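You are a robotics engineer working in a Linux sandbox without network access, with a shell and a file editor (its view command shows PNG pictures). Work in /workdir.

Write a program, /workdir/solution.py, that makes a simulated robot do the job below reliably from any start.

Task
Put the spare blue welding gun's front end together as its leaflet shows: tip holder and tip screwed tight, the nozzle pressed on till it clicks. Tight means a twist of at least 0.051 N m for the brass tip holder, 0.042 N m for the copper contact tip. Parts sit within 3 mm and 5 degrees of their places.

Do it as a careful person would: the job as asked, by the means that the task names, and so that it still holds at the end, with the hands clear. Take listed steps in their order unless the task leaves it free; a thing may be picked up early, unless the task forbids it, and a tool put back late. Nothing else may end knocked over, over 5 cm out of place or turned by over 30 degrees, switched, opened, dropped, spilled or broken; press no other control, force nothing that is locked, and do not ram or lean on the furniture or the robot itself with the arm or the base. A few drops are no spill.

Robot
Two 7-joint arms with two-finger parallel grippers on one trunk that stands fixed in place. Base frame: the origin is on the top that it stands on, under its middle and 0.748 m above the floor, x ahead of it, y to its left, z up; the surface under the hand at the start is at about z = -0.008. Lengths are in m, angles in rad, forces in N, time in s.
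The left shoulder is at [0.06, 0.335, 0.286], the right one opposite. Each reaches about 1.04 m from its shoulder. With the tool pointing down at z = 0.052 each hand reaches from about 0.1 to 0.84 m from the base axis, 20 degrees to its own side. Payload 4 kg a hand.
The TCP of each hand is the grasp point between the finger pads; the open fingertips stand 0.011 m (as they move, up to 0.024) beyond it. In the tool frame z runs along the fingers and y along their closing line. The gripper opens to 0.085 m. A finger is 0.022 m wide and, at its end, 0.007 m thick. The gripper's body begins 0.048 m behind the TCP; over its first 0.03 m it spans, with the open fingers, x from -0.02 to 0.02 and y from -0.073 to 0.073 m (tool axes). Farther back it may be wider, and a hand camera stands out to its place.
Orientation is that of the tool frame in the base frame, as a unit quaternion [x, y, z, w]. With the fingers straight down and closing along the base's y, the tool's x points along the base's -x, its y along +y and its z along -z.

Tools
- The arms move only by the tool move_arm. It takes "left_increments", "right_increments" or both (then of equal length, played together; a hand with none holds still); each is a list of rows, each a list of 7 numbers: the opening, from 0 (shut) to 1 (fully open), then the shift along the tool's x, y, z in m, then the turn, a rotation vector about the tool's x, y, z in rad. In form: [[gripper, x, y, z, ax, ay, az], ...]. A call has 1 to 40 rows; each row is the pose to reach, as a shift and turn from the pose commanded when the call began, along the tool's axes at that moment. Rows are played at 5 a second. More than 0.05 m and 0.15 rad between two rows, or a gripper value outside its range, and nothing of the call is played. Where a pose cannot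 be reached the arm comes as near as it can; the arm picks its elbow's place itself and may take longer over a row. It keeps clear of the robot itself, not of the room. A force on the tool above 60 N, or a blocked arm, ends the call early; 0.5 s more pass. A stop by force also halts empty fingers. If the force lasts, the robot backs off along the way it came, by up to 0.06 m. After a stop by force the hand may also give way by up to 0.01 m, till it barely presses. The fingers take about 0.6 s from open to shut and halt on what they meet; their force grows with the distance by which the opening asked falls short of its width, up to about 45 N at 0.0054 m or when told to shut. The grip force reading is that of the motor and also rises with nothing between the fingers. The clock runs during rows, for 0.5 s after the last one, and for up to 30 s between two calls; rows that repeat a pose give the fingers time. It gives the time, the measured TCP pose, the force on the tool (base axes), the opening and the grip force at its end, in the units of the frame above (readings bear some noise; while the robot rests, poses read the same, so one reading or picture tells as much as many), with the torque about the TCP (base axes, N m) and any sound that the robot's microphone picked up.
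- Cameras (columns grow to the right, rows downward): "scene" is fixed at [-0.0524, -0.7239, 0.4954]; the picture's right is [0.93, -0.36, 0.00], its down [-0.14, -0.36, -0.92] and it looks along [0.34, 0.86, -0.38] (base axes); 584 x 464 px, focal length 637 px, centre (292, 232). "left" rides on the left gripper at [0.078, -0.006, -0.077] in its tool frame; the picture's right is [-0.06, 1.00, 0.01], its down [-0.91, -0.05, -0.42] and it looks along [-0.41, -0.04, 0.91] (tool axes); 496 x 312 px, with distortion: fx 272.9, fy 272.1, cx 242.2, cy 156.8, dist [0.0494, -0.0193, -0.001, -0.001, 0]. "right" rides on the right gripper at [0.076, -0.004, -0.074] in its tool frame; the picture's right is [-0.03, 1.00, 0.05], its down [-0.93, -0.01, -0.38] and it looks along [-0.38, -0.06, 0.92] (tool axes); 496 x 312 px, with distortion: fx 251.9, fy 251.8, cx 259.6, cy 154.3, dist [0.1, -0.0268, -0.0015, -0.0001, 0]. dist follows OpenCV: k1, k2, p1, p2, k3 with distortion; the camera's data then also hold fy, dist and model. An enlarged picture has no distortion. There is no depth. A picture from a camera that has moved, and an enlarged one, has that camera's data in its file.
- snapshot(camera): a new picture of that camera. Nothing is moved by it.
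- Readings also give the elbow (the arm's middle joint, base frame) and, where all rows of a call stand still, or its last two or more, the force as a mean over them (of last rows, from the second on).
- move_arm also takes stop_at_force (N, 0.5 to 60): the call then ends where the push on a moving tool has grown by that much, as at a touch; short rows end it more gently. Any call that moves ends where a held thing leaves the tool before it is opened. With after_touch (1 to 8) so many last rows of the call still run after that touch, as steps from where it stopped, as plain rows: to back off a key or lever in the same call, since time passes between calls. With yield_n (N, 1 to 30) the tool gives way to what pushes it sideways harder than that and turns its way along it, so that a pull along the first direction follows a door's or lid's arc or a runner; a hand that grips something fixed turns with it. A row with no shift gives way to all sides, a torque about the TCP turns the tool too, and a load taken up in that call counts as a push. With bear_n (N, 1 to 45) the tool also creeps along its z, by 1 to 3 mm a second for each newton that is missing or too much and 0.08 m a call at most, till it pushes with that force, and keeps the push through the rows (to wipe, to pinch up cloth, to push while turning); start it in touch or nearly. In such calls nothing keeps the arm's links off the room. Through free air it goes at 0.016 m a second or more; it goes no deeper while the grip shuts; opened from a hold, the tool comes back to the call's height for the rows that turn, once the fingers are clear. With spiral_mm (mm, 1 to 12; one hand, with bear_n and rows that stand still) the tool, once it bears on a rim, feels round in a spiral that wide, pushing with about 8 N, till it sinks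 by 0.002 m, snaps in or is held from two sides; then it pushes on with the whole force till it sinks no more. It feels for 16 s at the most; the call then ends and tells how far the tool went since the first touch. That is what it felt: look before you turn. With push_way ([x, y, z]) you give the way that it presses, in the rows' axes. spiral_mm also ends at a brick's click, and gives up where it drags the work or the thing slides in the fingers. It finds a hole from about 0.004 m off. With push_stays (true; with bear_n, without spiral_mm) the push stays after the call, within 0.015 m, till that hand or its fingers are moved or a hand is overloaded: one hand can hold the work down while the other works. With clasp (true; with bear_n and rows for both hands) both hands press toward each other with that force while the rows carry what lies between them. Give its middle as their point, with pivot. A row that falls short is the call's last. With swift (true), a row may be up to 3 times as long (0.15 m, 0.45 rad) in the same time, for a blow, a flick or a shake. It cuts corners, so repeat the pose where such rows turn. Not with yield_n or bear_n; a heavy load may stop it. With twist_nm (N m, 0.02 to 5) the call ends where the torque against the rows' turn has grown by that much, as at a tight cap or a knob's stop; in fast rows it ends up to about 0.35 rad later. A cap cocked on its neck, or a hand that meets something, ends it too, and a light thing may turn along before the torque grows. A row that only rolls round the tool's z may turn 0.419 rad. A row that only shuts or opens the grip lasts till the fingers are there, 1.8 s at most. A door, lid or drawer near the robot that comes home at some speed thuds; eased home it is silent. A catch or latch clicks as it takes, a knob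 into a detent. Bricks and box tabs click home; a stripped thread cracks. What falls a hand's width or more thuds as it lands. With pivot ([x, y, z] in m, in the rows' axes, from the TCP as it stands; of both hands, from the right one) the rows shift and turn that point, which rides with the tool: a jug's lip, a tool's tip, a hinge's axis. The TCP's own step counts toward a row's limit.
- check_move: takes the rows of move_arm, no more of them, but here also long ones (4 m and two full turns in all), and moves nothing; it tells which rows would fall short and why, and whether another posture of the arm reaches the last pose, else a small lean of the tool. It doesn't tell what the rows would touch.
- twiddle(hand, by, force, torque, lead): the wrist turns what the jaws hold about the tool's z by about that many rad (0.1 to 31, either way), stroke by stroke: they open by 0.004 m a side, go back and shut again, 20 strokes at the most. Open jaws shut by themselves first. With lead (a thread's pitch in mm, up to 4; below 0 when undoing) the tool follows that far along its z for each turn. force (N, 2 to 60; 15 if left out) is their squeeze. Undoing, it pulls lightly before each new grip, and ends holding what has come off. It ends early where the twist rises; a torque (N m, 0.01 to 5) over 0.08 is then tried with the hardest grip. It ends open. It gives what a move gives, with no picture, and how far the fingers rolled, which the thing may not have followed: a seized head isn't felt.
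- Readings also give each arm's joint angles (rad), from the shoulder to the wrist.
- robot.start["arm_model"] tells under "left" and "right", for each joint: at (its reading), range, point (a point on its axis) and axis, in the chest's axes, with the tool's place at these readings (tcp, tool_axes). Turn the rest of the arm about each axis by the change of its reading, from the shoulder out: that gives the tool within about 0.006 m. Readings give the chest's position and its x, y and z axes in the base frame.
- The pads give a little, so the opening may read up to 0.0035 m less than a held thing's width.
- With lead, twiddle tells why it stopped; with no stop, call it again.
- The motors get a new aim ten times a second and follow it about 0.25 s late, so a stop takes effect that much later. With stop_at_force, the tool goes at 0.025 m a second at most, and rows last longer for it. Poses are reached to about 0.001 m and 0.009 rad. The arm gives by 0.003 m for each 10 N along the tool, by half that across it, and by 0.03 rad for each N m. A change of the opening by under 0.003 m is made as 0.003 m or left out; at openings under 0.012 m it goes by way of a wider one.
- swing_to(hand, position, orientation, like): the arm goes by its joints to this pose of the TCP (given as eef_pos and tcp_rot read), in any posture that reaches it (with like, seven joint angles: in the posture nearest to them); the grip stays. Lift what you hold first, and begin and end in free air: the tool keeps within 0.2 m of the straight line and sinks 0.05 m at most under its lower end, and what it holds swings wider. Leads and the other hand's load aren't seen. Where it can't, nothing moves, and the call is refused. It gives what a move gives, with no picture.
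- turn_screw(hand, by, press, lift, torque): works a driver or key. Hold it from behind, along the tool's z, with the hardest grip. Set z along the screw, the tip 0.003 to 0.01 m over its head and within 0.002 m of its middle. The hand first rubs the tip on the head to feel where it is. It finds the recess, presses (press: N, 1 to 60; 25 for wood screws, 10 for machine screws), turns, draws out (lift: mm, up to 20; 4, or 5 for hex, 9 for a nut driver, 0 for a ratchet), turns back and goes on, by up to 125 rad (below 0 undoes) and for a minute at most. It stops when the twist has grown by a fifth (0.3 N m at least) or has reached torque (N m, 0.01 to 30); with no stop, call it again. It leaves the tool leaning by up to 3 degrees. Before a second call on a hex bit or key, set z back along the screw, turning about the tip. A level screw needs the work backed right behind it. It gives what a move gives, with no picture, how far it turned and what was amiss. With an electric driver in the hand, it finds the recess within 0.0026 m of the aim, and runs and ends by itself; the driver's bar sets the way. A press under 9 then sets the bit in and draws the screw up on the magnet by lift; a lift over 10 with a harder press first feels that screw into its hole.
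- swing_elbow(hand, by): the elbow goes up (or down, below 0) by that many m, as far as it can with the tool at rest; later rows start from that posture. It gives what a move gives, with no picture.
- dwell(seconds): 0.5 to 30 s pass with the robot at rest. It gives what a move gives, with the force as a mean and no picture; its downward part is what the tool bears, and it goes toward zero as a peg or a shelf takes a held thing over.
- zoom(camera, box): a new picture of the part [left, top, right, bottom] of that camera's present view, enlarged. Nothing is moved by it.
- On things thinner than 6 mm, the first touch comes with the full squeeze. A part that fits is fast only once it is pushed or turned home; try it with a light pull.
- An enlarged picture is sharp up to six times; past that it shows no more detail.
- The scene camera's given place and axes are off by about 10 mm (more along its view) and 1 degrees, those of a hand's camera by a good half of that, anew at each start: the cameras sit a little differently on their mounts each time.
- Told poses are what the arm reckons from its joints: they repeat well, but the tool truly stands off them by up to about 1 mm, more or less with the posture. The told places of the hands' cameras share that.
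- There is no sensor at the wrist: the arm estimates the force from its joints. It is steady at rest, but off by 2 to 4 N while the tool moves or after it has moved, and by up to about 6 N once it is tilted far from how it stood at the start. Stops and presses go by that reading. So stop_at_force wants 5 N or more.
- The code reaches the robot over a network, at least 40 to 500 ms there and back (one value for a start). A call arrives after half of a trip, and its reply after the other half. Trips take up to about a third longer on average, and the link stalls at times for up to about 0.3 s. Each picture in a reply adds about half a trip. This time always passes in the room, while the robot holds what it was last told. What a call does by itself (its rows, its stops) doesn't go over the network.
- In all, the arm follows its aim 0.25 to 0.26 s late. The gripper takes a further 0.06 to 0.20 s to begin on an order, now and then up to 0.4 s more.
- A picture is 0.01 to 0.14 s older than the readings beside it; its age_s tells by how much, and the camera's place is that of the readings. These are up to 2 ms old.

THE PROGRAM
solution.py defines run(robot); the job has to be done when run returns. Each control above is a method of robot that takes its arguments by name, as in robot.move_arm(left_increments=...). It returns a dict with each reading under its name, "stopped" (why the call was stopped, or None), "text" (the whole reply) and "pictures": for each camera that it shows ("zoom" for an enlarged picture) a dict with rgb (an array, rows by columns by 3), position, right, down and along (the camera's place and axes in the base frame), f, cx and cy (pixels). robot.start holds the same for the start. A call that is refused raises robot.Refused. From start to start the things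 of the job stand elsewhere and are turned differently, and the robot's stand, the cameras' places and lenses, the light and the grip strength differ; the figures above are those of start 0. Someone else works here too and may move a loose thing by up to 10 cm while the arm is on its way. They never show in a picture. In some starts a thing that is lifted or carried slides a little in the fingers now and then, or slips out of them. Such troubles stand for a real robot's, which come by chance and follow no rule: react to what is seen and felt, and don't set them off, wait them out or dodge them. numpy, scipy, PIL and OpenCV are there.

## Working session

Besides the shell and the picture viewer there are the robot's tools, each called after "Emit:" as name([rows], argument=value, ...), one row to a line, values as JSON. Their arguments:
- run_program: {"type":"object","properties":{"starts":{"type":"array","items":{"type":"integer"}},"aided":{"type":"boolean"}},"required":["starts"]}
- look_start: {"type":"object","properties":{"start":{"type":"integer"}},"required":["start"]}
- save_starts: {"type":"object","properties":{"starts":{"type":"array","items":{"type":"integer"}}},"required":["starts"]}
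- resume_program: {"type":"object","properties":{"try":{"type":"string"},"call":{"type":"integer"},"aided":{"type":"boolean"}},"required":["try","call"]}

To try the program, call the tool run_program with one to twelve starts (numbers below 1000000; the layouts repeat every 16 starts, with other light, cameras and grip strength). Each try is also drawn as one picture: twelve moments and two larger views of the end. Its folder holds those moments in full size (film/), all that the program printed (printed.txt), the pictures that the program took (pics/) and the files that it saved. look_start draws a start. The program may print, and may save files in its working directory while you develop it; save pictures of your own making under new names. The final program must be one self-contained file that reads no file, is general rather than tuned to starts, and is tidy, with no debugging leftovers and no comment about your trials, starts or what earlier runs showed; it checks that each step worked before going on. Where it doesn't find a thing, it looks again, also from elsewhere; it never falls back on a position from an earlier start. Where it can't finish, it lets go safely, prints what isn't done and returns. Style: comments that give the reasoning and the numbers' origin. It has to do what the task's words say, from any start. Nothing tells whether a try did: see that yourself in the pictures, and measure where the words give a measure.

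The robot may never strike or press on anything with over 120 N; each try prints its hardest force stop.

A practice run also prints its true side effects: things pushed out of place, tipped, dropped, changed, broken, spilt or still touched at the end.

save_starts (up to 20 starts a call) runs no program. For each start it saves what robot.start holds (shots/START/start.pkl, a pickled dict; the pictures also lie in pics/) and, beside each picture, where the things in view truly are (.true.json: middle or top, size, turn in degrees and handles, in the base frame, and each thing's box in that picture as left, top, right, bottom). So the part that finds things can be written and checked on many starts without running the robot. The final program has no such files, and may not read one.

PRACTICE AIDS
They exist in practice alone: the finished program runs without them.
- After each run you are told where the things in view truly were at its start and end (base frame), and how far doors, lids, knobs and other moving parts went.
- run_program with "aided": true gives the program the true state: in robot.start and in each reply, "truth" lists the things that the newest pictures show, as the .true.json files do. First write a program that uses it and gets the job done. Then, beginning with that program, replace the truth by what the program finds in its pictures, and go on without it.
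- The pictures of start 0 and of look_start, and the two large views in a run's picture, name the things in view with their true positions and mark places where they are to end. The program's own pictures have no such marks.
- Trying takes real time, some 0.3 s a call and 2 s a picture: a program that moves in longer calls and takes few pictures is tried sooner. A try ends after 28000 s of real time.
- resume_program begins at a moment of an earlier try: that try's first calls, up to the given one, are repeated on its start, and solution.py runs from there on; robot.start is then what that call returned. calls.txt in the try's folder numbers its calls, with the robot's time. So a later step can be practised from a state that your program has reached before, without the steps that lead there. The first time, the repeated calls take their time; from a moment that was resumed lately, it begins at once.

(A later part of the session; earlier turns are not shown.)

```bash
cd /workdir && sed -n 35,50p src/p4_bench.py; cat src/p5_gun.py src/p6_survey.py
```

```text
    def shifted(self, shift):
        return replace(self, top=self.top + shift)

    def rim(self, count=100):
        corners = np.array([(1, 1, 0), (-1, 1, 0), (-1, -1, 0), (1, -1, 0), (1, 1, 0)]) * [*self.half, 0]
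        corners = self.top + corners @ turn(UP * self.azimuth).T
        points = np.linspace(corners[:-1], corners[1:], count, endpoint=False)
        return points.reshape(-1, 3), np.tile(unit(np.diff(corners, axis=0)), (count, 1))

    def fitted(self, views):
        """The slab shifted onto the edges in these views, and the share of its rim that lies on edges."""
        def outline_of(x, view):
            points, tangents = Slab(self.top + x[:3], self.azimuth + x[3], self.half).rim()
            return points, tangents, lambda d: points + d[:3] + np.cross(UP * d[3], points - self.top)


# ---------------------------------------------------------------- finding the gun

def blue_patches(view):
    """Middle and direction of each blue patch that is about as large as the gun's handle (110 x 35 mm)."""
    blue = view.tints[..., 2] + view.tints[..., 1] / 2 < -0.35
    # The clamp's strap cuts the handle in two, so pieces up to 30 mm apart count as one.
    gap = int(30 * MM * view.f / view.position[2]) | 1
    labels, count = ndimage.label(cv2.dilate(blue.astype(np.uint8), np.ones((gap, gap), np.uint8)))
    for label in range(1, count + 1):
        points = view.on_level(np.argwhere(blue & (labels == label))[:, ::-1], 0.05)
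        if len(points) > 60:
            spreads, directions = np.linalg.eigh(np.cov(points.T))
            if 12 * MM < np.sqrt(spreads[2]) < 60 * MM and 5 * MM < np.sqrt(spreads[1]) < 25 * MM:
                yield points.mean(0), directions[:, 2]


def look_down(arms, spot, reach, azimuth=0.0, spread=60 * MM):
    """Four views of a spot from high up: first the one from over it, where the hand stays, and three from round it."""
    shifts = np.vstack([spread * heading(0.4 + np.arange(3) * 2 * np.pi / 3), np.zeros(3)])
    hands = sorted(arms.hands, key=lambda hand: abs(hand.shoulder[1] - spot[1]) - 0.4 * (hand in arms.at_work))
    limit = arms.bench.limit if arms.bench else 0.6
    for pitch, hand in product((0, 0.25, -0.25, 0.45, -0.45, -0.65), hands):
        rotation = turn([0, pitch, 0]) @ tool_frame(azimuth)
        middle = hand.stand_off(spot, rotation, arms.HIGH + 0.08 - spot[2], row=-0.25) * [1, 1, 0] + UP * arms.HIGH
        # With the wrist right over the shoulder, a small step would whip the whole arm round.
        aside = np.linalg.norm((middle - WRIST * rotation[:, 2] - hand.shoulder)[:2]) > spread + 0.12
        front = middle[0] + spread + max(0.11, 0.08 - WRIST * rotation[0, 2])
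        if aside and front < limit and all(hand.posture(middle + shift, rotation, 0.2) is not None for shift in shifts):
            arms.travel(hand, middle + shifts[0], rotation)
            views = []
            for shift in shifts:
                hand.move(middle + shift, opening=FULL_OPENING, step=40 * MM, hold=2)
                views.insert(0, hand.look(spot, reach))
            return views
    return []


def neck_beside(arms, handle, direction):
    """Look for the brass neck off either end of a blue patch.

    Gives its rough pose, the kit's rough size, the handle's place and the views, or None.
    """
    views = look_down(arms, handle + UP * 0.05, 0.12, (azimuth_of(direction) % np.pi) - np.pi / 2, 80 * MM)
    if not views:
        return None
    handle, direction = min(blue_patches(views[0]), key=lambda patch: np.linalg.norm(patch[0] - handle),
                            default=(handle, direction))
    places = grid(np.r_[-150:-55:2.5, 57.5:151:2.5], span(35, 2.5), [95, 105, 115, 125]) * MM
    feet = handle * [1, 1, 0] + places @ turn(UP * azimuth_of(direction)).T
    scores = np.mean([outline_scores(NECK, view, feet, UP, 1.2 * MM) for view in views], 0)
    found = []
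    for index in peaks(feet, scores, 10 * MM, 6):
        for size in (0.93, 1.0, 1.07):
            near = feet[index] + UP * NECK.height / 2 + grid(span(3, 0.75), span(3, 0.75), span(10, 2)) * MM
            found.append((*best_pose(NECK.scaled(size), views, near, [UP], 0.5 * MM), size))
    pose, score, size = max(found, key=lambda entry: entry[1])
    note('neck rough', pose.foot, score, size)
    return (pose, size, handle, views) if score > 0.25 else None


def find_gun(arms):
    """Calibrate both cameras, then try the blue things in view. The leaflet with its prints stands farthest."""
    uncalibrated, tried = list(arms.hands), []
    for ahead, aside, azimuth in ((0.36, 0.25, 0.0), (0.30, 0.42, 0.4), (0.48, 0.2, -0.3)):
        patches = []
        for hand in arms.hands:
            side = np.sign(hand.shoulder[1])
            arms.travel(hand, np.array([ahead, side * aside, 0.38]), tool_frame(side * azimuth, 0.08), alone=False)
            if hand in uncalibrated and hand.calibrate():
                uncalibrated.remove(hand)
            patches += blue_patches(hand.look(hand.pose[0] * [1, 1, 0], 1.0))
        arms.at_work = list(arms.hands)
        if uncalibrated:
            continue
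        tried.clear()
        for handle, direction in sorted(patches, key=lambda patch: np.hypot(patch[0][0], 0.4 * patch[0][1])):
            if all(np.linalg.norm(handle - other) > 0.04 for other in tried):
                tried.append(handle)
                found = neck_beside(arms, handle, direction)
                if found:
                    return found
    raise Trouble('the cameras did not find the finger pads' if uncalibrated else 'the blue gun was not found')


def measure_gun(arms):
    """Find the gun and measure its neck from close by. Gives the bench and the hand best placed to work there."""
    neck, size, handle, overview = find_gun(arms)
    arms.bench = rough = Bench(neck, size, handle)
    rough.take_in(overview)
    # The arms are at their most nimble about 0.47 m from the shoulder, half way through their reach.
    hand = min(arms.hands, key=lambda hand: max(abs(np.linalg.norm((place - hand.shoulder)[:2]) - 0.47)
                                                for place in (neck.foot, rough.middle)))
    rotation, views = tool_frame(azimuth_of(neck.foot - hand.shoulder)), []
    arms.travel(hand, neck.at(0.1), rotation)
    for shift in ((0, 50, 0), (0, -50, 0), (45, 0, 0)):
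        hand.move(neck.at(0.1) + rotation @ shift * MM, opening=FULL_OPENING, hold=2)
        views.append(hand.look(neck.at(20 * MM), 30 * MM))
    near = neck.at(NECK.height / 2) + grid(span(4, 0.8), span(4, 0.8), span(12, 1)) * MM
    neck, _, size = max(((*best_pose(NECK.scaled(size), views, near, [UP], 0.4 * MM), size)
                         for size in 1 + span(0.12, 0.02)), key=lambda entry: entry[1])
    neck, factor, support = fit_solid(NECK.scaled(size), views, neck, size=0.03)
    note('neck', neck.foot, size * factor, support)
    if support < 0.35:
        raise Trouble("the gun's neck could not be measured")
    arms.bench = Bench(neck, size * factor, handle)
    arms.bench.take_in(overview)
    return arms.bench, hand

# ---------------------------------------------------------------- surveying the bench

def edge_cloud(views, level):
    """Points in space on the edges that all views agree on, found by trying level after level."""
    def texture(view):
        image = np.log(view.rgb.astype(np.float32) + 20)
        return cv2.GaussianBlur(image, (0, 0), 1.0) - cv2.GaussianBlur(image, (0, 0), 3.0)

    first, textures = views[0], [texture(view) for view in views]
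    gx, gy = first.slopes
    strength = np.sqrt((gx * gx + gy * gy).sum(2))
    ridge = (strength >= cv2.dilate(strength, np.ones((1, 3)))) | (strength >= cv2.dilate(strength, np.ones((3, 1))))
    # A faint edge near a strong one, such as a thing's shadow, would be given that one's height.
    edge = ridge & (strength > 6) & (strength > 0.7 * cv2.dilate(strength, np.ones((5, 5))))
    edge &= strength > 0.35 * cv2.dilate(strength, np.ones((21, 21)))
    # Even steps in 1 / distance are even steps in the picture; these are a third of a pixel.
    nearness = 1 / (first.position[2] - level + 0.012), 1 / 0.22
    heights = first.position[2] - 1 / np.arange(*nearness, 1 / (3 * first.f * np.linalg.norm(views[1].position - first.position)))
    corners = (grid([0, 1], [0, 1]) * first.size).astype(np.float32)
    energy = cv2.blur(np.abs(textures[0]).sum(2), (7, 7))[edge]
    misfits = []
    for height in heights:
        total = 0
        for view, other in zip(views[1:], textures[1:]):
            warp = cv2.getPerspectiveTransform(view.project(first.on_level(corners, height)).astype(np.float32), corners)
            total = total + cv2.absdiff(cv2.warpPerspective(other, warp, tuple(first.size)), textures[0])
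        misfits.append(cv2.blur(cv2.transform(total, np.ones((1, 3))), (7, 7))[edge] / (energy * (len(views) - 1)))
    misfits = np.array(misfits)
    best, least = misfits.argmin(0), misfits.min(0)
    rival = np.where(np.abs(np.arange(len(heights))[:, None] - best) > 8, misfits, np.inf).min(0)
    # A tall thing stands against another background in each view, so its edges match less well.
    leeway = np.where(heights[best] > level + TALL / 2, 1.25, 1.0)
    sure = (least < 0.6 * leeway) & (least < 0.65 * leeway * rival)
    points = first.on_level(np.argwhere(edge)[:, ::-1], heights[best])
    # Chance matches come alone; a true edge has company within a few pixels and steps.
    marks = np.c_[np.argwhere(edge), best][sure]
    points = points[sure][cKDTree(marks).query_ball_point(marks, 4.5, return_length=True) >= 6]
    points = points[points[:, 2] > level + 4 * MM]
    cell = np.where(points[:, 2:] > level + 0.07, 12 * MM, 3 * MM)
    return points[np.unique(np.round(points / cell) * cell, axis=0, return_index=True)[1]]


def find_board(views, bench):
    """The square board that the picture's edges suit best, and the share of its rim that is on edges."""
    height, half = bench.level + BOARD_HEIGHT * bench.scale, np.full(2, BOARD_SIDE * bench.scale / 2)
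    middle = views[0].on_level(views[0].size / 2, height)
    step, options = half[0] / 50, []
    steps = span(0.21, step)
    for azimuth in np.radians(np.arange(0, 90, 1.5)):
        frame = turn(UP * azimuth)
        places = (middle + grid(steps, steps, [0]) @ frame.T).reshape(len(steps), len(steps), 3)
        along = views[0].agreement(views[0].project(places), views[0].normals(middle, frame[:, 0]), 1.5)
        sides = [np.roll(cv2.blur(np.maximum(sign * along, 0), size), shift, axis)
                 for sign, size, axis in ((1, (1, 101), 1), (-1, (101, 1), 0)) for shift in (-50, 50)]
        # Roots, so that four faint sides beat two glaring ones.
        score = np.sqrt(np.maximum(sides, 0)).mean(0)[50:-50, 50:-50]
        options.append((score.max(), Slab(places[50:-50, 50:-50].reshape(-1, 3)[score.argmax()], azimuth, half)))
    return max(options, key=lambda option: option[0])[1].fitted(views)


def lying_axes(solid, azimuths):
    """The axes of a solid on its side: it tips till its middle is lowest."""
    rise = min(span(0.25, 0.005), key=solid.middle_height)
    return heading(azimuths) * np.sqrt(1 - rise ** 2) + UP * rise


def busy_pixels(view):
    """Every other pixel that has edges of several directions round it; bare wood and straight rims have none."""
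    field = view.edge_field(0.5)
    strength = np.linalg.norm(field, axis=2, keepdims=True)
    blur = 7 * MM * view.pixels_per_metre(view.on_level(view.size / 2, 0))
    near = cv2.GaussianBlur(np.dstack([strength, field]) * strength, (0, 0), blur)
    uv = grid(np.arange(8, view.size[0] - 8, 2), np.arange(8, view.size[1] - 8, 2))
    return uv[sample(near[..., 0] - np.hypot(near[..., 1], near[..., 2]), uv) > 0.015]


def likeness(part, view):
    """Two maps: how well each pixel's colour suits the part (0 to 1), and how much it counts. Glare tells nothing."""
    low, high = np.array(part.colour).T
    excess = np.maximum(np.maximum(low - view.tints, view.tints - high), 0) / [0.2, 0.07, 0.08]
    suits = np.exp(-(excess ** 2).sum(2) / 2)
    glare = (view.rgb.max(2) > 215) | (view.tints[..., 0] > 1.1)
    return np.dstack([suits, np.maximum(suits, ~glare)]).astype(np.float32)


def colour_share(colours, uv):
    """The share of these pixel places (the last axis but one) that have the colour, by the maps of likeness."""
    suits, counts = np.moveaxis(sample(colours, uv).mean(-2), -1, 0)
    return suits / np.maximum(counts, 0.5)


def stands_out(solid, view, colours, pose):
    """The share of the part's colour on a solid at this pose, and by how much that is more than just beside it."""
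    uv = view.project(skin(solid, pose))
    outward = heading(np.arange(24) * np.pi / 12)[:, :2]
    beside = uv[(uv @ outward.T).argmax(0)] + outward * 3 * MM * view.pixels_per_metre(pose.foot)
    share = colour_share(colours, view.project(solid.wall(pose)))
    return share, max(share - colour_share(colours, beside), 0)


def rim_score(solid, view, pose):
    """How well a solid's rims lie on edges. Its flanks are left out: they don't show a slide along them."""
    points, tangents = solid.placed_outline(pose, view.position)
    points, tangents = (a[np.abs(tangents @ pose.axis) < 0.5] for a in (points, tangents))
    blur = 0.15 * MM * view.pixels_per_metre(pose.foot)
    return view.agreement(view.project(points), view.normals(points, tangents), blur).mean()


def inner_edges(solid, view, pose):
    """How well the rims that lie inside the solid's silhouette are seen; 1 where there are hardly any."""
    points, tangents = solid.placed_outline(pose, view.position)
    uv, pixels = view.project(points), view.pixels_per_metre(pose.foot)
    sides = ConvexHull(uv).equations
    inner = (uv @ sides[:, :2].T + sides[:, 2]).max(1) < -1.5 * MM * pixels
    seen = view.agreement(uv, view.normals(points, tangents), 0.3 * MM * pixels)
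    return seen[inner].mean() if inner.mean() > 0.2 else 1.0


def passes_for(part, view, pose):
    """Whether the thing at this pose in an enlarged view has the part's outline, colour and finish."""
    solid, points = part.solid, part.solid.wall(pose)
    outline = outline_scores(solid, view, pose.foot[None], pose.axis, 0.3 * MM)[0]
    uv = view.project(solid.crown(pose) if part.ceramic else points)
    colour = colour_share(likeness(part, view), uv)
    note('confirm', part.name, 0, outline, colour, inner_edges(solid, view, pose), pose.at(solid.height / 2), pose.axis, truth_gap(part, pose))
    # Any disc or slot of the right size has a tube's silhouette, but not its rims and its bore.
    if len(solid.bore) and min(inner_edges(solid, view, pose), rim_score(solid, view, pose)) < 0.23:
        return False
    lightness = sample(view.tints[..., 0], uv)
    if part.ceramic:
        # Its lit side is evenly white, where steel of the same size has glints and dark streaks.
        return outline > 0.33 and colour > 0.7 and np.ptp(np.percentile(lightness, [15, 85])) < 0.2
    if part.coiled:
        # Its slanting ends blur its outline, and any grey block has its colour; edges all over its wall give it away.
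        normals = view.normals(points, unit(np.cross(pose.axis, points - pose.foot)))
        coils = view.agreement(uv, normals, 0.6 * MM * view.pixels_per_metre(pose.foot)).mean()
        return outline > 0.3 and colour > 0.55 and coils > 0.3 and np.median(lightness) < part.colour[0][1]
    return outline > 0.33 and colour > 0.45


def sightings(part, views, bench):
    """Poses in which these views may show the part, standing or lying, each with a score, the best first."""
    solid, first, found = part.solid, views[0], []
    colours = [likeness(part, view) for view in views]
    uv = busy_pixels(first)
    uv = uv[sample(cv2.blur(colours[0][..., 0], (21, 21)), uv) > 0.1]
    floors = bench.level + np.array([0, PLATE_HEIGHT, BOARD_HEIGHT]) * bench.scale
    lying = lying_axes(solid, np.radians(np.arange(0, 180 if part.reversible else 360, 12)))
    standing = np.array([UP] if part.reversible or part.sunk else [UP, -UP])
    for axes, sunk in ((standing, part.sunk), (lying, 0)) if len(uv) else ():
        heights = floors + solid.middle_height(axes[0, 2]) - sunk
        middles, scores = first.on_level(uv, heights.mean()), []
        for axis in axes:
            feet = middles - axis * solid.height / 2
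            walls = first.project(feet[:, None] + solid.wall(Pose(np.zeros(3), axis))[::5])
            scores.append((outline_scores(solid, first, feet, axis, 0.9 * MM) + 0.1) * colour_share(colours[0], walls))
        scores = np.array(scores)
        # One view can't tell on which floor a thing is, nor a flat ring from a tall one; all four can.
        for index in peaks(middles, scores.max(0), 6 * MM, 12):
            near = np.vstack([first.on_level(uv[index] + grid(span(3, 0.75), span(3, 0.75)), z) for z in heights])
            turned = axes if axes is standing else turn(UP * span(0.14, 0.07)[:, None]) @ axes[scores[:, index].argmax()]
            pose, score = best_pose(solid, views, near, turned, 0.4 * MM)
            share, contrast = np.mean([stands_out(solid, *seen, pose) for seen in zip(views, colours)], 0)
            found.append(((score + 0.2 * contrast) * share, pose))
    return sorted(found, key=lambda sighting: -sighting[0])


def refine(solid, views, pose, shifts, tilt):
    """Search round a pose, coarsely and then finely. Gives the best pose and its score.

    A body on a flat floor either stands or lies, so another slant has to fit clearly better to be believed.
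    """
    def resting(axis, reach, step):
        if abs(pose.axis[2]) > 0.7:
            return [UP * np.sign(pose.axis[2])]
        return lying_axes(solid, azimuth_of(axis) + span(reach, step / 2))

    options = []
    for axes_round, merit in ((resting, 1.15), (axes_near, 1.0))[:2 if tilt else 1]:
        rough, _ = best_pose(solid, views, pose.at(solid.height / 2) + shifts, axes_round(pose.axis, tilt, 0.15), 0.6 * MM)
        near = rough.at(solid.height / 2) + grid(span(1.2, 0.4), span(1.2, 0.4), span(2.4, 0.6)) * MM
        fine, score = best_pose(solid, views, near, axes_round(rough.axis, 0.1, 0.05), 0.2 * MM)
        options.append((merit * score, fine, score))
    return max(options, key=lambda option: option[0])[1:]


def scan(arms, spot, azimuth=0.0, afresh=False):
    """Look down on a spot and enter the clutter, the board and the missing parts there on the bench.

    afresh: something has moved, so what was known of the parts in view no longer counts.
    """
    bench = arms.bench
    views = look_down(arms, spot * [1, 1, 0] + UP * bench.level, 0.135, azimuth)
    if not views:
        return
    bench.take_in(views)
    if bench.board is None or afresh:
        board, support = find_board(views, bench)
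        if support * views[0].shows(board.rim()[0]).mean() > 0.52:
            bench.board = board
            bench.fit_pegs(views, 20 * MM, 0.8 * MM)
    hand = arms.at_work[0]
    for part, pose in list(bench.places.items()):
        if afresh and in_all(views, pose.foot, 25):
            del bench.places[part]
            confirm(part, [pose], views, hand, bench)
    # The spring has no colour of its own and passes for any ring, so it gets what the others leave.
    for part in sorted(bench.loose, key=lambda part: part.coiled):
        poses = [] if part in bench.places else [pose for score, pose in sightings(part, views, bench) if score > 0.13]
        middles = np.reshape([pose.at(part.solid.height / 2) for pose in poses], (-1, 3))
        ranks = [-np.inf if bench.taken(middle) or bench.doubts(part, middle) else -k for k, middle in enumerate(middles)]
        for index in peaks(middles, ranks, 10 * MM, 4):
            there = np.flatnonzero(np.linalg.norm((middles - middles[index])[:, :2], axis=1) < 10 * MM)
            if confirm(part, [poses[k] for k in there[:3]], views, hand, bench):
                break


def confirm(part, poses, views, hand, bench):
    """Enlarge a place where a part may be in one of these poses, and enter it if it bears the closer look."""
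    solid = part.solid
    middle = poses[0].at(solid.height / 2)
    close = hand.look(middle, 30 * MM + solid.height / 3)
    shifts = grid(span(2, 1), span(2, 1), span(6, 2)) * MM @ frame_round(unit(middle - close.position)).T
    pose, _ = max((refine(solid, [close, close, *views[1:]], pose, shifts, 0.45) for pose in poses), key=lambda fit: fit[1])
    if passes_for(part, close, pose) and part.floor(pose) > bench.level - 7 * MM:
        bench.places[part] = pose
    return part in bench.places
```

```bash
cd /workdir && cat src/p7_grasp.py
```

```text
# ---------------------------------------------------------------- choosing a grip
# The fingers always close along a level line. A part that is held by its sides then has its axis in
# the tool's x-z plane, and some lean of the tool sets it upright, whether it stood or lay before.

PAD = grid([-11, 11], [0], [-13, 24.2]) * MM    # its corners, in the tool frame
LEANS = np.radians([0, 8, -8, 18, -18, 28, -28, 38, -38, 48, 58])    # any more, and camera or wrist meet the bench
CLEARANCE = 4 * MM     # between each open pad and the part
LIFT = 22 * MM         # straight up, this frees the nozzle from its 16 mm peg and the tip from its hole
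STAND_BACK = 50 * MM   # from the grip, along the fingers, for the last look at a part
DETOUR = 3.0           # the cost of a grip that doesn't serve at the neck, so that the part must be taken twice


@dataclass(frozen=True, eq=False)
class Grasp:
    hand: Hand
    position: np.ndarray
    rotation: np.ndarray
    pose: Pose         # of the part, counted from the end that is to go onto the neck first
    width: float       # of the part between the pads
    opening: float
    direct: bool       # whether the part can go onto the neck in this grip

    def hover(self, part):
        """The TCP's place with the fingertips well short of the part."""
        nearest = ((skin(part.solid, self.pose) - self.position) @ self.rotation[:, 2]).min()
        return self.position - self.rotation[:, 2] * (STAND_BACK + max(10 * MM - nearest, 0))


def pad_reach(held):
    """The height, on a held part, of the pads' lowest corner."""
    return ((PAD - held.foot) @ held.axis).min()


def release_height(part, held):
    """Where on the neck a part is let go. Pads that reach beyond a ring stop short of the one below."""
    return part.seat + part.proud + max(1.5 * MM - pad_reach(held), 0)


def upright_lean(axis):
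    """The lean of the tool that sets this axis (in the tool frame) upright."""
    return np.arctan2(axis[0], -axis[2])


def resting_lean(part, axis):
    """The tool's lean for setting down a part with this axis in the tool frame, and by how much it will tip when let go."""
    if abs(axis[1]) > 0.7:
        return 0.0, 0.0
    slant = np.arccos(lying_axes(part.solid, 0.0)[2])
    leans = (upright_lean(axis) + np.array([slant, -slant] + [0] * (not part.sunk)) + np.pi) % (2 * np.pi) - np.pi
    possible = np.clip(leans, LEANS.min(), LEANS.max())
    return min(zip(possible, np.abs(leans - possible)), key=lambda option: 0.1 * abs(option[0]) + option[1])


def detour(part, axis):
    return DETOUR + 3 * resting_lean(part, axis)[1]


def holds(part, axis, stretch):
    """Poses of a part with this axis in which the pads hold that stretch of its side, or else its ends.

    Each comes with a cost that is near 0 for a firm, central hold.
    """
    if stretch:
        length, centre = stretch[1] - stretch[0], np.mean(stretch)
        contacts = np.linspace(-length / 2, length / 2, 40)[:, None] * axis
    else:
        radius, centre = part.solid.outer[[0, -1], 0].min() - 0.5 * MM, part.solid.height / 2
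        contacts, length = heading(np.arange(40) * np.pi / 20) @ frame_round(axis).T * radius, 2 * radius
    middles = grid(span(14, 2), [0], np.arange(6, 34, 1.0)) * MM
    x, _, z = np.moveaxis(middles[:, None] + contacts, 2, 0)
    # A contact counts from 1 mm inside the pad's border, and fully from 4 mm.
    inside = np.minimum(11 * MM - np.abs(x), 24 * MM - z)
    gripped = np.clip((inside - 1 * MM) / (3 * MM), 0, 1).mean(1) * length
    costs = 4 * MM / np.clip(gripped, 1 * MM, 18 * MM) + 1.5 * (gripped < 2.3 * MM)
    costs += 15 * np.abs(middles[:, 0]) - 2 * middles[:, 2]
    options = [(costs[k], Pose(middles[k] - axis * centre, axis)) for k in np.flatnonzero(gripped > 1.2 * MM)]
    return [option for option in options if stretch != part.flank or pad_reach(option[1]) >= part.keep]


def crowding(room):
    """The cost of having only this share of the room wished; it rises steeply where the hand may brush something."""
    return 2.5 * (1 - room) ** 2 + 8 * max(0.3 - room, 0) if room > 0.03 else np.inf


def strain(hand, space, positions, rotation):
    """A cost for working at these places that grows toward the joints' limits; infinite out of reach."""
    postures = [hand.posture(position, rotation) for position in positions]
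    if any(joints is None or not space.clears_forearm(hand, joints) for joints in postures):
        return np.inf
    if any(np.linalg.norm(positions[-1] - place) < 0.04 and np.abs(rotation - axes).max() < 0.15 for place, axes in hand.denied):
        return np.inf
    postures = np.array(postures)
    spare = np.minimum(postures - hand.limits[:, 0], hand.limits[:, 1] - postures).min()
    # With the wrist straight, its first and last joints line up and a small move needs a large turn of both.
    spare = min(spare, np.abs(postures[:, 5]).min())
    # A joint that sweeps more than a half turn between two of the places would have to pass its limit.
    sweep = np.ptp(postures, axis=0).max()
    return 2 * max(0.3 - spare, 0) + 0.04 * np.abs(postures[0, [4, 6]]).sum() + (0.2 * sweep if sweep < np.pi else np.inf)


def viewing_place(neck, stack, rotation, front):
    """The TCP's place from which the camera sees a stack past the hand, which reaches that far beyond the TCP."""
    depth = front + abs(rotation[2, 2]) * stack.height / 2 + stack.radius + 20 * MM
    return neck.at(stack.height / 2) - rotation @ [(5 + 20 * max(rotation[2, 0], 0)) * MM, 0, depth]


def plan_mounting(arms, hand, part, held):
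    """The cost and the tool's azimuth of the best way to put a part, held like that, on the neck."""
    bench, lean, best = arms.bench, upright_lean(held.axis), (np.inf, None)
    space, boxes = arms.space(hand, without=NECK), bulk(hand, 2 * part.solid.radius, (part, held))
    for azimuth in np.arange(24) * np.pi / 12 if abs(lean) < 1.9 else ():
        rotation = tool_frame(azimuth, lean)
        places = [bench.neck.at(height) - rotation @ held.foot
                  for height in (release_height(part, held), bench.stack.height + 15 * MM)]
        places.append(viewing_place(bench.neck, bench.stack, rotation, boxes[-1, 4]))
        room = min(space.room(hand.boxes(2 * (part.solid.radius + CLEARANCE)), place, rotation) for place in places)
        cost = 0.25 * abs(lean) + max(1 - room, 0)
        if room > 0.3 and cost < best[0]:
            best = min(best, (cost + strain(hand, space, places, rotation), azimuth), key=lambda option: option[0])
    return best


def grasp_options(part, pose, hands, settled):
    """Ways to grip a part, whatever stands round it: a cost, the firmest grasp of that kind, and the TCP's place."""
    solid, floor = part.solid, part.floor(pose)
    ways_up = [pose, Pose(pose.at(solid.height), -pose.axis)][:1 + (part.reversible and pose.axis[2] < 0.7)]
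    azimuths = azimuth_of(pose.axis) + np.arange(24) * np.pi / 12
    for azimuth, lean, way, stretch in product(azimuths, LEANS, ways_up, {part.flank, part.widest, ()}):
        rotation = tool_frame(azimuth, lean)
        axis = way.axis @ rotation
        along, across = abs(axis[1]), np.hypot(axis[0], axis[2])
        skew, width = (along, 2 * solid.radius_at(np.mean(stretch))) if stretch else (across, solid.height)
        if skew > 0.3 or width > FULL_OPENING / 2:
            continue
        grips = [(cost, way.foot - rotation @ held.foot) for cost, held in holds(part, axis, stretch)]
        grips = [(cost, position) for cost, position in grips if position[2] + (PAD @ rotation[2]).min() > floor]
        direct = stretch == part.flank
        base = 0.25 * abs(lean) + 2 * skew + (0 if direct else detour(part, axis))
        for (rank, hand), clearance in product(enumerate(hands if grips else ()), (CLEARANCE, CLEARANCE / 2)):
            opening = 2 * solid.radius * across + solid.height * along + 2 * clearance
            grasp = Grasp(hand, min(grips, key=lambda grip: grip[0])[1], rotation, way, width, opening, direct)
            anew = settled is not None and (rank or np.linalg.norm(turn_vector(settled.T @ rotation)) > 0.13)
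            for cost, position in grips:
                yield base + 0.15 * rank + 0.6 * (clearance < CLEARANCE) + 0.4 * anew + cost, grasp, position


def plan_grasp(arms, part, pose, hands, settled=None):
    """The best grasp of a part, or None. Of the hands, the first is preferred; so is the rotation settled on before."""
    spaces = {hand: arms.space(hand, without=part) for hand in hands}
    mountings, efforts, least, best = {}, {}, np.inf, None
    # The costs that take long to work out are added only for options that may still win.
    for cost, grasp, position in sorted(grasp_options(part, pose, hands, settled), key=lambda option: option[0]):
        if cost >= least:
            break
        hand, rotation, space = grasp.hand, grasp.rotation, spaces[grasp.hand]
        if grasp not in efforts:
            held = grasp.pose.seen_from(grasp.position, rotation)
            key = grasp.direct and (hand, round(upright_lean(held.axis) / 0.1))
            if key not in mountings:
                mounting = plan_mounting(arms, hand, part, held)[0] if grasp.direct else 0
                mountings[key] = mounting if mounting < DETOUR else detour(part, held.axis)
            efforts[grasp] = mountings[key], strain(hand, space, [grasp.position, grasp.hover(part)], rotation)
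        cost += sum(efforts[grasp])
        boxes, room = hand.boxes(grasp.opening, grasp.width) if cost < least else None, 1.0
        for place in (position, position + UP * LIFT):
            if cost + crowding(room) < least:
                room = min(room, space.room(boxes, place, rotation))
        if cost + crowding(room) < least:
            least = cost + crowding(room)
            best = replace(grasp, position=position, direct=grasp.direct and efforts[grasp][0] < DETOUR)
            noted = room
    if best: note('grasp', part.name, best.hand.name, 'cost', least, 'room', noted, 'w', best.width, best.opening, 'az', azimuth_of(best.rotation[:, 0]), 'lean', np.arcsin(best.rotation[2, 0]), 'mid', (pose.at(part.solid.height / 2) - best.position) @ best.rotation * 1e3, best.direct)
    return best


def plan_overhead(arms, height):
    """The hand and the upright rotation that suit work on the neck up to that height best."""
    neck, options = arms.bench.neck, []
    for hand in arms.hands:
        rotation = tool_frame(azimuth_of(neck.foot - hand.shoulder))
        cost = strain(hand, arms.space(hand), [neck.at(height - 0.04), neck.at(height)], rotation)
        options.append((cost + 0.5 * (hand not in arms.at_work), hand, rotation))
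    return min(options, key=lambda option: option[0])[1:]


def free_places(arms, hand):
    """Poses of the TCP, best first, that set the held part on bare bench."""
    bench, (part, held) = arms.bench, hand.load
    space, boxes = arms.space(hand), hand.boxes(hand.width + 2.5 * CLEARANCE)
    # The hand grows wider toward the wrist, so the taller a thing is, the farther it has to be.
    reaches = space.radii + 0.5 * np.minimum(space.points[:, 2] - bench.level, 0.14)
    gaps = np.array([(np.linalg.norm(space.points[:, :2] - spot[:2], axis=1) - reaches).min() for spot in bench.seen])
    merits = np.minimum(gaps, 0.06) - 0.1 * np.linalg.norm(bench.seen - bench.middle, axis=1) - (bench.seen[:, 0] < 0.12)
    lean = resting_lean(part, held.axis)[0]
    for index, swivel in product(peaks(bench.seen, merits, 0.05, 8), np.radians([0, 45, -45, 90, -90, 135, -135, 180])):
        spot = bench.seen[index] + UP * bench.level
        rotation = tool_frame(azimuth_of(spot - hand.shoulder) + swivel, lean)
        middle = spot + UP * part.solid.middle_height((rotation @ held.axis)[2])
        position = middle - rotation @ held.at(part.solid.height / 2)
        # Pads that reach lower than the part stop at the bench, and leave it that little way to settle.
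        position[2] = max(position[2], bench.level + 1 * MM - (PAD @ rotation[2]).min())
        if (gaps[index] > 5 * MM + part.solid.height / 2 and space.room(boxes, position + UP * 5 * MM, rotation) > 0.8
                and strain(hand, space, [position, position + UP * 0.06], rotation) < 0.4):
            yield position, rotation
```

```bash
cd /workdir && cat src/p8_job.py; cat dev/dbg.py
```

```text
# ---------------------------------------------------------------- the job

SQUEEZE = 4 * MM       # the opening asked falls short of a part by this much: a grip of some 35 N
TOUCH = 10.0           # N; a guarded move ends at this force, well over the 4 N that the estimate is off by
LEEWAY = 1.8 * MM      # a part this near its seat counts as home; the task allows 3 mm


def sight_hold(part, view, pose, closing):
    """The pose of a held part in one view, or None. Between the pads it can only slide, or swivel round closing."""
    solid, middle = part.solid, pose.at(part.solid.height / 2)
    across = unit(np.cross(closing, middle - view.position))
    middles = middle + grid(span(10, 0.25), span(0.3, 0.3), span(10, 2)) * MM @ [across, closing, np.cross(across, closing)]
    # A swivel looks much like a slide along the ray, so the likeliest few are each fitted before they are compared.
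    seeds = sorted((best_pose(solid, [view], middles, [turn(swivel * closing) @ pose.axis], 0.25 * MM)
                    for swivel in span(0 if part.coiled else 0.25, 0.05)), key=lambda seed: -seed[1])
    if seeds[0][1] < 0.15:
        return None
    fits = [fit_solid(solid, [view], seed, (10 * MM,) * 3, 1e-6 if part.coiled else 0.05, flanks=False)[0]
            for seed in [pose] + [seed for seed, _ in seeds[:4]]]
    return max(fits, key=lambda fit: rim_score(solid, view, fit) * (1.15 if fit is fits[0] else 1))


class Job:
    """Takes the parts one by one from the bench to the gun."""

    def __init__(self, arms):
        self.arms = arms
        self.bench, self.main = measure_gun(arms)
        self.last_grasp, self.searches = None, 0
        # Wide looks for tall things to either side, then three closer ones for the parts.
        for aside in (0.15, -0.15):
            self.bench.take_in(look_down(arms, self.bench.neck.foot * [1, 1, 0] + [0.12, aside, 0], 0.25))
        for ahead in (0.02, -0.14, 0.18):
            scan(arms, self.bench.middle + [ahead, 0, 0])

    def fit(self, part):
        """Get one part onto the gun and home, starting over from wherever it is after each mishap."""
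        last_seen, on_neck = None, False
        for _ in range(12):
            try:
                self.let_go()
                if on_neck and part not in self.bench.places and self.drive_home(part):
                    break
                on_neck = False
                if part not in self.bench.places:
                    self.search(part, last_seen)
                hand, direct = self.pick_up(part)
                if direct:
                    on_neck, last_seen = True, self.bench.neck.foot
                    self.put_on_neck(hand, part)
                else:
                    self.set_down(hand, regrip=True)
            except Trouble as trouble:
                print(f'{part.name}: {trouble}')
                note('TROUBLE', part.name, trouble)
                last_seen = trouble.place if isinstance(trouble, Lost) else last_seen
        else:
            raise Trouble(f'the {part.name} could not be fitted')
        self.bench.loose.remove(part)
        self.bench.stack = stacked(self.bench.stack, part, part.seat)

    def let_go(self):
        for hand in self.arms.hands:
            if hand.load:
                self.set_down(hand)

    # -- looking

    def search(self, part, last_seen):
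        """Look for a part where it was last seen, then all round the gun, from other sides than before."""
        bench = self.bench
        spots = [bench.middle + [ahead, aside, 0] for aside in (0, 0.3, -0.3) for ahead in (0.04, -0.12, 0.2)]
        if last_seen is not None:
            spots = [last_seen, *sorted(spots, key=lambda spot: np.linalg.norm(spot - last_seen))]
        self.searches += 1
        for spot in spots:
            scan(self.arms, spot + 0.025 * heading(2.4 * self.searches), 0.3 * np.sin(2.4 * self.searches), afresh=True)
            if part in bench.places:
                return
        bench.setbacks[part].clear()
        raise Trouble('it is nowhere to be seen')

    def views_round(self, hand, target, reach):
        """Pictures of a target from where the hand is and from up to two places beside, for depth. It comes back."""
        home, rotation = hand.aim
        space, boxes = self.arms.space(hand), bulk(hand, hand.width, hand.load)
        wanted, views = min(space.room(boxes, home, rotation), 1), []
        for shift in np.array([(-30, 40, 0), (-30, -40, 0), (0, 40, -10), (0, -40, -10), (-45, 0, -10),
                               (0, 25, -30), (0, -25, -30), (30, 0, 0), (0, 0, -50)]):
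            place = home + rotation @ shift * MM
            way = np.vstack([np.linspace(hand.aim[0], place, 5), np.linspace(place, home, 4)])
            if (len(views) < 2 and hand.posture(place, rotation, 0.03) is not None
                    and all(space.room(boxes, point, rotation) >= 0.9 * wanted for point in way)):
                hand.move(place, hold=2)
                views.append(hand.look(target, reach))
        hand.move(home, hold=2)
        return [hand.look(target, reach), *views]

    def measure_part(self, hand, part):
        """Measure a loose part closely, with the arm in the posture in which it is about to take it."""
        bench, solid, pose = self.bench, part.solid, self.bench.places[part]
        middle = pose.at(solid.height / 2)
        views = self.views_round(hand, middle, 28 * MM + solid.height / 4)
        found, score = refine(solid, views, pose, grid(span(5, 1), span(5, 1), span(6, 1.5)) * MM, 0.15)
        note('measure', part.name, score, (found.at(solid.height / 2) - middle) * 1e3, found.axis, truth_gap(part, found))
        if score < 0.2:
            raise bench.give_up(part, 'it is no longer where it was seen')
        standing = abs(found.axis[2]) > 0.9999
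        bench.places[part] = fit_solid(solid, views, found, tilt=1e-6 if standing else 0.02, size=0.005)[0]
        bench.rebase(part)
        if bench.board and bench.board.outside(middle) < 35 * MM:
            bench.board = bench.board.fitted(views)[0]
            bench.fit_pegs(views, 8 * MM, 0.4 * MM)
        if abs(bench.plate.outside(middle)) < 35 * MM:
            bench.plate = bench.plate.fitted(views)[0]
        note('fitted', truth_gap(part, bench.places[part]))

    @staticmethod
    def measure_hold(hand):
        """Look how the held part sits between the pads. Tells whether it has slid or swivelled."""
        (part, held), (position, rotation) = hand.load, hand.pose
        middle, pose = part.solid.height / 2, held.carried_by(position, rotation)
        sight = sight_hold(part, hand.look(pose.at(middle), 16 * MM + middle), pose, rotation[:, 1])
        if sight is None:
            note('hold', part.name, 'unseen', hold_gap(hand))
            return False
        sight = sight.seen_from(position, rotation)
        shift, swivel = (sight.at(middle) - held.at(middle)) * [1, 0, 1], np.arcsin(np.cross(held.axis, sight.axis)[1])
        # One picture is good to 0.4 mm across its ray, 0.7 mm along it (the blurred spring: 2.5 mm) and 0.013 rad.
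        ray = unit((held.at(middle) - hand.mount[0]) * [1, 0, 1])
        errors = np.cross(ray, shift)[1] / (0.4 * MM), ray @ shift / ((2.5 if part.coiled else 0.7) * MM), swivel / 0.013
        moved = np.abs(errors).max() > 3.5
        # If it hasn't moved, the three pictures from before the grip count for more.
        trust = 1 if moved else 0 if part.coiled else 0.25
        note('hold', part.name, shift * 1e3, swivel, hold_gap(hand))
        axis = turn([0, trust * swivel, 0]) @ held.axis
        hand.load = part, Pose(held.at(middle) + trust * shift - axis * middle, axis)
        if moved: note('slid', hold_gap(hand))
        return moved

    def measure_neck(self, hand):
        """The neck's pose as this arm, in its present posture, reckons it."""
        bench, stack = self.bench, self.bench.stack
        views = self.views_round(hand, bench.neck.at(stack.height * 0.55), 15 * MM + 0.3 * stack.height)
        found, score = refine(stack, views, bench.neck, grid(span(4, 1), span(4, 1), span(3, 1)) * MM, 0)
        if score < 0.15:
            raise Trouble('the neck does not look as it should')
        # The rings lie loose, up to a millimetre off centre, so only what stands out over them counts.
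        rings = [part.seat + part.solid.height for part in bench.setbacks if part.reversible and part not in bench.loose]
        neck, _, support = fit_solid(stack, views, found, above=max(rings, default=-1.0) + 0.5 * MM)
        note('neck', score, support, (found.foot - bench.neck.foot) * 1e3, (neck.foot - bench.neck.foot) * 1e3)
        return neck

    def find_on_neck(self, hand, plumb, part):
        """Look at the neck from above. Gives the part's pose on it, or None if it isn't there."""
        neck, stack, solid = self.bench.neck, self.bench.stack, part.solid
        top = neck.at(stack.height + solid.height)
        # Leaning the tool brings the wrist nearer to the shoulder or farther off, where the reach calls for it.
        poses = [(top - rotation[:, 2] * 40 * MM, rotation)
                 for rotation in (tool_frame(azimuth_of(plumb[:, 0]), lean) for lean in (0, 0.2, -0.2, 0.4))]
        self.arms.travel(hand, *next((pose for pose in poses if hand.posture(*pose, 0.3) is not None), poses[0]))
        hand.move(opening=50 * MM)
        views = self.views_round(hand, neck.at(part.seat + solid.height / 2 + 5 * MM), 25 * MM + solid.height / 4)
        rises = np.arange(-3, (stack.height - part.seat) / MM + 1)
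        pose, score = refine(solid, views, Pose(neck.at(part.seat), UP), grid(span(1, 1), span(1, 1), rises) * MM, 0.05)
        bare, clad = (best_pose(whole, views, neck.at(whole.height / 2) + grid(*[span(1.6, 0.4)] * 3) * MM, [UP], 0.3 * MM)[1]
                      for whole in (stack, stacked(stack, part, (pose.foot - neck.foot)[2])))
        note('on neck', part.name, score, clad - bare, 'excess', ((pose.foot - neck.foot)[2] - part.seat) * 1e3, pose.axis, truth_gap(part, pose))
        # Some of the stack's own edges may pass for the part's, but then the whole fits worse with it than without.
        return pose if score + clad - bare > 0.18 else None

    # -- handling

    def pick_up(self, part):
        """Grip a loose part and lift it. Gives the hand, and whether that grip serves at the neck."""
        arms, bench = self.arms, self.bench
        grasp = plan_grasp(arms, part, bench.places[part], [self.main, arms.other(self.main)])
        for _ in range(3):
            if grasp is None:
                raise bench.give_up(part, 'there is no room for the fingers round it')
            hand, rotation = grasp.hand, grasp.rotation
            arms.travel(hand, grasp.hover(part), rotation, opening=grasp.opening)
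            self.measure_part(hand, part)
            grasp = plan_grasp(arms, part, bench.places[part], [hand, arms.other(hand)], settled=rotation)
            if grasp and grasp.hand is hand and np.linalg.norm(turn_vector(rotation.T @ grasp.rotation)) < 0.3:
                break
        else:
            raise bench.give_up(part, 'no grip bears a closer look')
        hover = grasp.hover(part)
        hand.move(hover, grasp.rotation, opening=grasp.opening)
        stopped = hand.move(grasp.position, step=5 * MM, hold=2, stop_at_force=TOUCH)['stopped']
        if stopped or np.linalg.norm(hand.pose[0] - grasp.position) > 2 * MM:
            hand.move(hover, grasp.rotation)
            hand.denied.append((hover, grasp.rotation))
            raise bench.give_up(part, 'something is in the way of the fingers')
        hand.move(opening=grasp.width - SQUEEZE, hold=5)
        if abs(hand.width - grasp.width + 0.8 * MM) > 1.8 * MM:
            hand.move(opening=grasp.opening, hold=4)
            hand.move(hover)
            raise bench.give_up(part, 'the fingers did not close on it')
        del bench.places[part]
        self.last_grasp = grasp
        held = grasp.pose.seen_from(*hand.pose)
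        # The pads have centred it between them and turned it flat against them.
        axis = unit(held.axis * ([0, 1, 0] if abs(held.axis[1]) > 0.7 else [1, 0, 1]))
        hand.load = part, Pose(held.at(part.solid.height / 2) * [1, 0, 1] - axis * part.solid.height / 2, axis)
        hand.move(grasp.position + UP * LIFT, step=6 * MM)
        return hand, grasp.direct

    def set_down(self, hand, regrip=False):
        """Put the held part on bare bench; with regrip, where a grip for the neck can be had."""
        part, held = hand.load
        hands = [self.main, self.arms.other(self.main)]
        for position, rotation in free_places(self.arms, hand):
            grasp = regrip and plan_grasp(self.arms, part, held.carried_by(position, rotation), hands)
            if not regrip or grasp and grasp.direct:
                break
        else:
            position, rotation = self.last_grasp.position, self.last_grasp.rotation
        self.arms.travel(hand, position + UP * 25 * MM, rotation)
        self.lower(hand, position - UP * 1 * MM)
        self.bench.places[part] = held.carried_by(position, rotation)
        self.release(hand, part.solid.height + 15 * MM)

    @staticmethod
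    def lower(hand, position):
        """Go down to a place or to a touch. Tells whether it got there."""
        return not hand.move(position, step=4 * MM, hold=2, stop_at_force=TOUCH)['stopped']

    @staticmethod
    def release(hand, rise):
        hand.load = None
        hand.move(opening=hand.width + 2.5 * CLEARANCE, hold=5)
        hand.move(hand.aim[0] + UP * rise, step=10 * MM)

    def put_on_neck(self, hand, part):
        """Thread the held part onto the neck as far as it goes by itself, and let go."""
        arms, bench = self.arms, self.bench
        for attempt in range(3):
            azimuth = plan_mounting(arms, hand, part, hand.load[1])[1]
            if azimuth is None:
                raise Trouble('in this grip it cannot be brought to the neck')
            rotation = tool_frame(azimuth, upright_lean(hand.load[1].axis))
            arms.travel(hand, viewing_place(bench.neck, bench.stack, rotation, bulk(hand, 0, hand.load)[-1, 4]), rotation)
            neck = self.measure_neck(hand)
            self.measure_hold(hand)
            for _ in range(3):
                held = hand.load[1]
                rotation = tool_frame(azimuth, upright_lean(held.axis))
                base = neck.foot - rotation @ held.foot
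                goal, gate = release_height(part, held), base + UP * (bench.stack.height + 10 * MM)
                if hand.aim[0][2] < gate[2]:
                    hand.move([*hand.aim[0][:2], gate[2]], rotation, hold=0)
                hand.move(gate, rotation, step=15 * MM, hold=2)
                if not self.measure_hold(hand):
                    break
            arms.link.sounds = ''
            self.lower(hand, base + UP * (goal - 0.5 * MM))
            # A thread has to be met. Any other part can't fall off once the neck is well inside it.
            enough = goal + 2 * MM if part.pitch else bench.stack.height - max(8 * MM, 0.45 * part.solid.height)
            if attempt and (hand.pose[0] - base)[2] > enough:
                hand.move(bear_n=TOUCH, spiral_mm=2.5, push_way=(-UP @ rotation).tolist(), hold=3)
            note('lowered', part.name, 'short', ((hand.pose[0] - base)[2] - goal) * 1e3, truth_gap(part, held.carried_by(*hand.pose)))
            if (hand.pose[0] - base)[2] <= enough:
                # Let go of, the nozzle would lean; so it is pressed on at once, if it is held from above.
                if part.clicks and rotation[2, 2] < -0.95:
                    self.press(hand)
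                self.release(hand, bench.stack.height + part.solid.height - part.seat - pad_reach(held))
                return
            hand.move(gate, rotation, step=6 * MM)
        raise Trouble('it does not go onto the neck')

    def drive_home(self, part):
        """Screw or press a part that rests on the neck till it is seen to be home. False if it isn't there."""
        neck, height, tight = self.bench.neck, part.solid.height, False
        width = 2 * part.solid.radius_at(np.mean(part.flank))
        for _ in range(4):
            hand, plumb = plan_overhead(self.arms, part.seat + part.proud + height + 35 * MM)
            pose = self.find_on_neck(hand, plumb, part)
            if pose is None:
                return False
            rest = (pose.foot - neck.foot)[2]
            if rest < part.seat + LEEWAY and (tight if part.pitch else self.clicked() or not part.clicks):
                return True
            if pose.axis[2] < 0.999 and not part.pitch:
                # Pads that close along its lean set it straight.
                swivel = (azimuth_of(pose.axis) - azimuth_of(plumb[:, 0])) % np.pi - np.pi / 2
                plumb = turn(UP * swivel) @ plumb
            hand.move(pose.foot + UP * (height + 32 * MM), plumb, opening=width + 2 * CLEARANCE + 0.2 * height, hold=4)
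            depth = max(part.keep + 3 * MM, part.flank[1] - 20 * MM, 3 * MM)
            if not self.lower(hand, pose.foot + UP * (depth + fingertip(width))):
                raise Trouble('the fingers do not get round it on the neck')
            if part.pitch:
                tight = self.screw(hand, part)
            elif part.clicks:
                self.press(hand)
            else:
                hand.move(opening=width - SQUEEZE, hold=5)
                self.lower(hand, hand.aim[0] - UP * (rest - part.seat))
            self.release(hand, height + 10 * MM)
        raise Trouble('it does not go home')

    @staticmethod
    def screw(hand, part):
        """Turn the part between the fingers. Tells whether the twist rose as it does when a thread is tight."""
        for _ in range(3):
            reply = hand.link.call('twiddle', hand=hand.name, by=31, lead=part.pitch, torque=part.torque)
            hand.aim, hand.opening = hand.pose, hand.width
            if reply['stopped']:
                return 'twist' in reply['stopped'] or 'too hard' in reply['stopped']
        return False

    def press(self, hand):
        """Push the nozzle down harder and harder till it clicks. If the pads slide on it, the palm takes over."""
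        hand.move(opening=0.0, hold=5)
        down = (-UP @ hand.aim[1]).tolist()
        for force in (20, 32, 45):
            hand.move(bear_n=force, push_way=down, hold=12)
            if self.clicked():
                return
        # A fit may take 42 N, and the arm's estimate may be 6 N over the truth.
        hand.move(hand.aim[0] - UP * 30 * MM, step=1 * MM, stop_at_force=52)

    def clicked(self):
        return 'snap' in self.arms.link.sounds or 'click' in self.arms.link.sounds


def run(robot):
    arms, job = Arms(robot), None
    try:
        job = Job(arms)
        for part in list(job.bench.loose):
            job.fit(part)
            print(f'{part.name}: in place')
    except Trouble as trouble:
        left = arms.bench.loose if arms.bench else KIT
        print(f'Stopped: {trouble}. Not done: {", ".join(part.name for part in left)}.')
    try:
        if job:
            job.let_go()
        for hand in list(arms.at_work):
            arms.withdraw(hand)
    except Trouble as trouble:
        print(f'The hands could not be taken clear: {trouble}.')

# ---- dev only
import pickle, sys, time
np.set_printoptions(suppress=True,linewidth=170,precision=4)
TRUTH={}; NPIC=[0]; LOG=open('log.txt','w')
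def note(*a):
    print('  #',*[round(float(x),4) if isinstance(x,(float,np.floating)) else x for x in a],file=LOG,flush=True)
_look=Hand.look
def _look2(self,target,reach):
    v=_look(self,target,reach); NPIC[0]+=1; v.n=NPIC[0]
    pickle.dump(dict(rgb=v.rgb,f=v.f,cx=v.centre[0]+.5,cy=v.centre[1]+.5,position=v.position,rotation=v.rotation,grey=v.grey,tool=self.pose,width=self.width,hand=self.name,told=self.told_mount,mount=self.mount,target=target,truth=dict(TRUTH),who=sys._getframe(1).f_code.co_name),open(f'v{v.n:03d}.pkl','wb'))
    return v
Hand.look=_look2
class Spy:
    def __init__(s,r): s.r=r; s.start=r.start; s.Refused=r.Refused; s.n=0; s.note(r.start)
    def note(s,o):
        for t in o.get('truth') or []:
            TRUTH[t['name'].split()[-1]]=dict(t,n=s.n); TRUTH[t['name']+str(np.round(t['centre'][:2],2))]=t
    def __getattr__(s,k):
        def f(**kw):
            s.n+=1
            try: o=getattr(s.r,k)(**kw)
            except s.r.Refused as e: print(s.n,k,'REFUSED',e,file=LOG,flush=True); raise
            s.note(o)
            h=kw.get('hand') or kw.get('camera') or ('left' if 'left_increments' in kw else 'right')
            fr=sys._getframe(1); who=[]
            while fr and len(who)<2:
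                if fr.f_code.co_name not in('call','move','swing','look','_look2'): who.append(fr.f_code.co_name)
                fr=fr.f_back
            who='<'.join(who)
            x={a:b for a,b in kw.items() if a not in('left_increments','right_increments','hand','camera','like','orientation','position','box','push_way')}
            extra={a:b for a,b in o.items() if not a.startswith(('left_','right_','chest','stopped')) and a not in('text','truth','pictures','time') and b is not None and 'joints allow' not in a}
            if 'time' in o and h in HANDS:
                H=HANDS[h]; q=H.posture(np.array(o[h+'_eef_pos']),Rotation.from_quat(o[h+'_tcp_rot']).as_matrix(),-1)
                d=9 if q is None else np.linalg.norm(H.forward(q)[2][3]-o[h+'_elbow'])
                if d>.06: extra['DRIFT']=(round(float(d),2),o[h+'_elbow'][2],o[h+'_joint angles'])
            if 'time' in o: print(s.n,o['time'],k[:5],h[0],who,x or '',[round(c*1e3,1) for c in o[h+'_eef_pos']],'F',o[h+'_force'],'w',round(o[h+'_width']*1e3,1),(o['stopped'] or '')[:75],str(extra or '')[:200],file=LOG,flush=True)
            else: print(s.n,k,h[0],who,'v%d'%(NPIC[0]+1) if k=='zoom' else o['text'][:150],file=LOG,flush=True)
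            return o
        return f

def truth_gap(part,pose):
    t=TRUTH.get(part.name.split()[-1])
    return '' if t is None else f"gap {((pose.at(part.solid.height/2)-t['centre'])*1e3).round(1)} tilt {t['tilt']}"
_run=run
def run(robot):
    t0=time.process_time()
    try: _run(Spy(robot))
    finally: print('cpu',round(time.process_time()-t0),'pics',NPIC[0])
_pg=plan_grasp; NPG=[0]
def plan_grasp(arms,part,pose,hands,settled=None):
    B=arms.bench; NPG[0]+=1; sl=lambda s: s and (s.top,s.azimuth,s.half); parts=list(B.setbacks)
    pickle.dump(dict(neck=B.neck.foot,scale=B.scale,back=B.backward,places={parts.index(p):(q.foot,q.axis) for p,q in B.places.items()},board=sl(B.board),plate=sl(B.plate),clutter=B.clutter,seen=B.seen,
        stack=(B.stack.outer,B.stack.bore),part=parts.index(part),pose=(pose.foot,pose.axis),hands=[h.name for h in hands],mounts={h.name:h.mount for h in hands},settled=settled),open(f'g{NPG[0]:02d}.pkl','wb'))
    t=time.process_time(); g=_pg(arms,part,pose,hands,settled); note('plan',NPG[0],g is not None,time.process_time()-t); return g
def hold_gap(hand):
    part,held=hand.load; t=TRUTH.get(part.name.split()[-1])
    return '' if t is None else f"toolgap {((held.at(part.solid.height/2)-(t['centre']-hand.pose[0])@hand.pose[1])*1e3).round(1)} tilt {t['tilt']}"

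HANDS={}; _hi=Hand.__init__
def _hi2(self,link,name): _hi(self,link,name); HANDS[name]=self
Hand.__init__=_hi2
```

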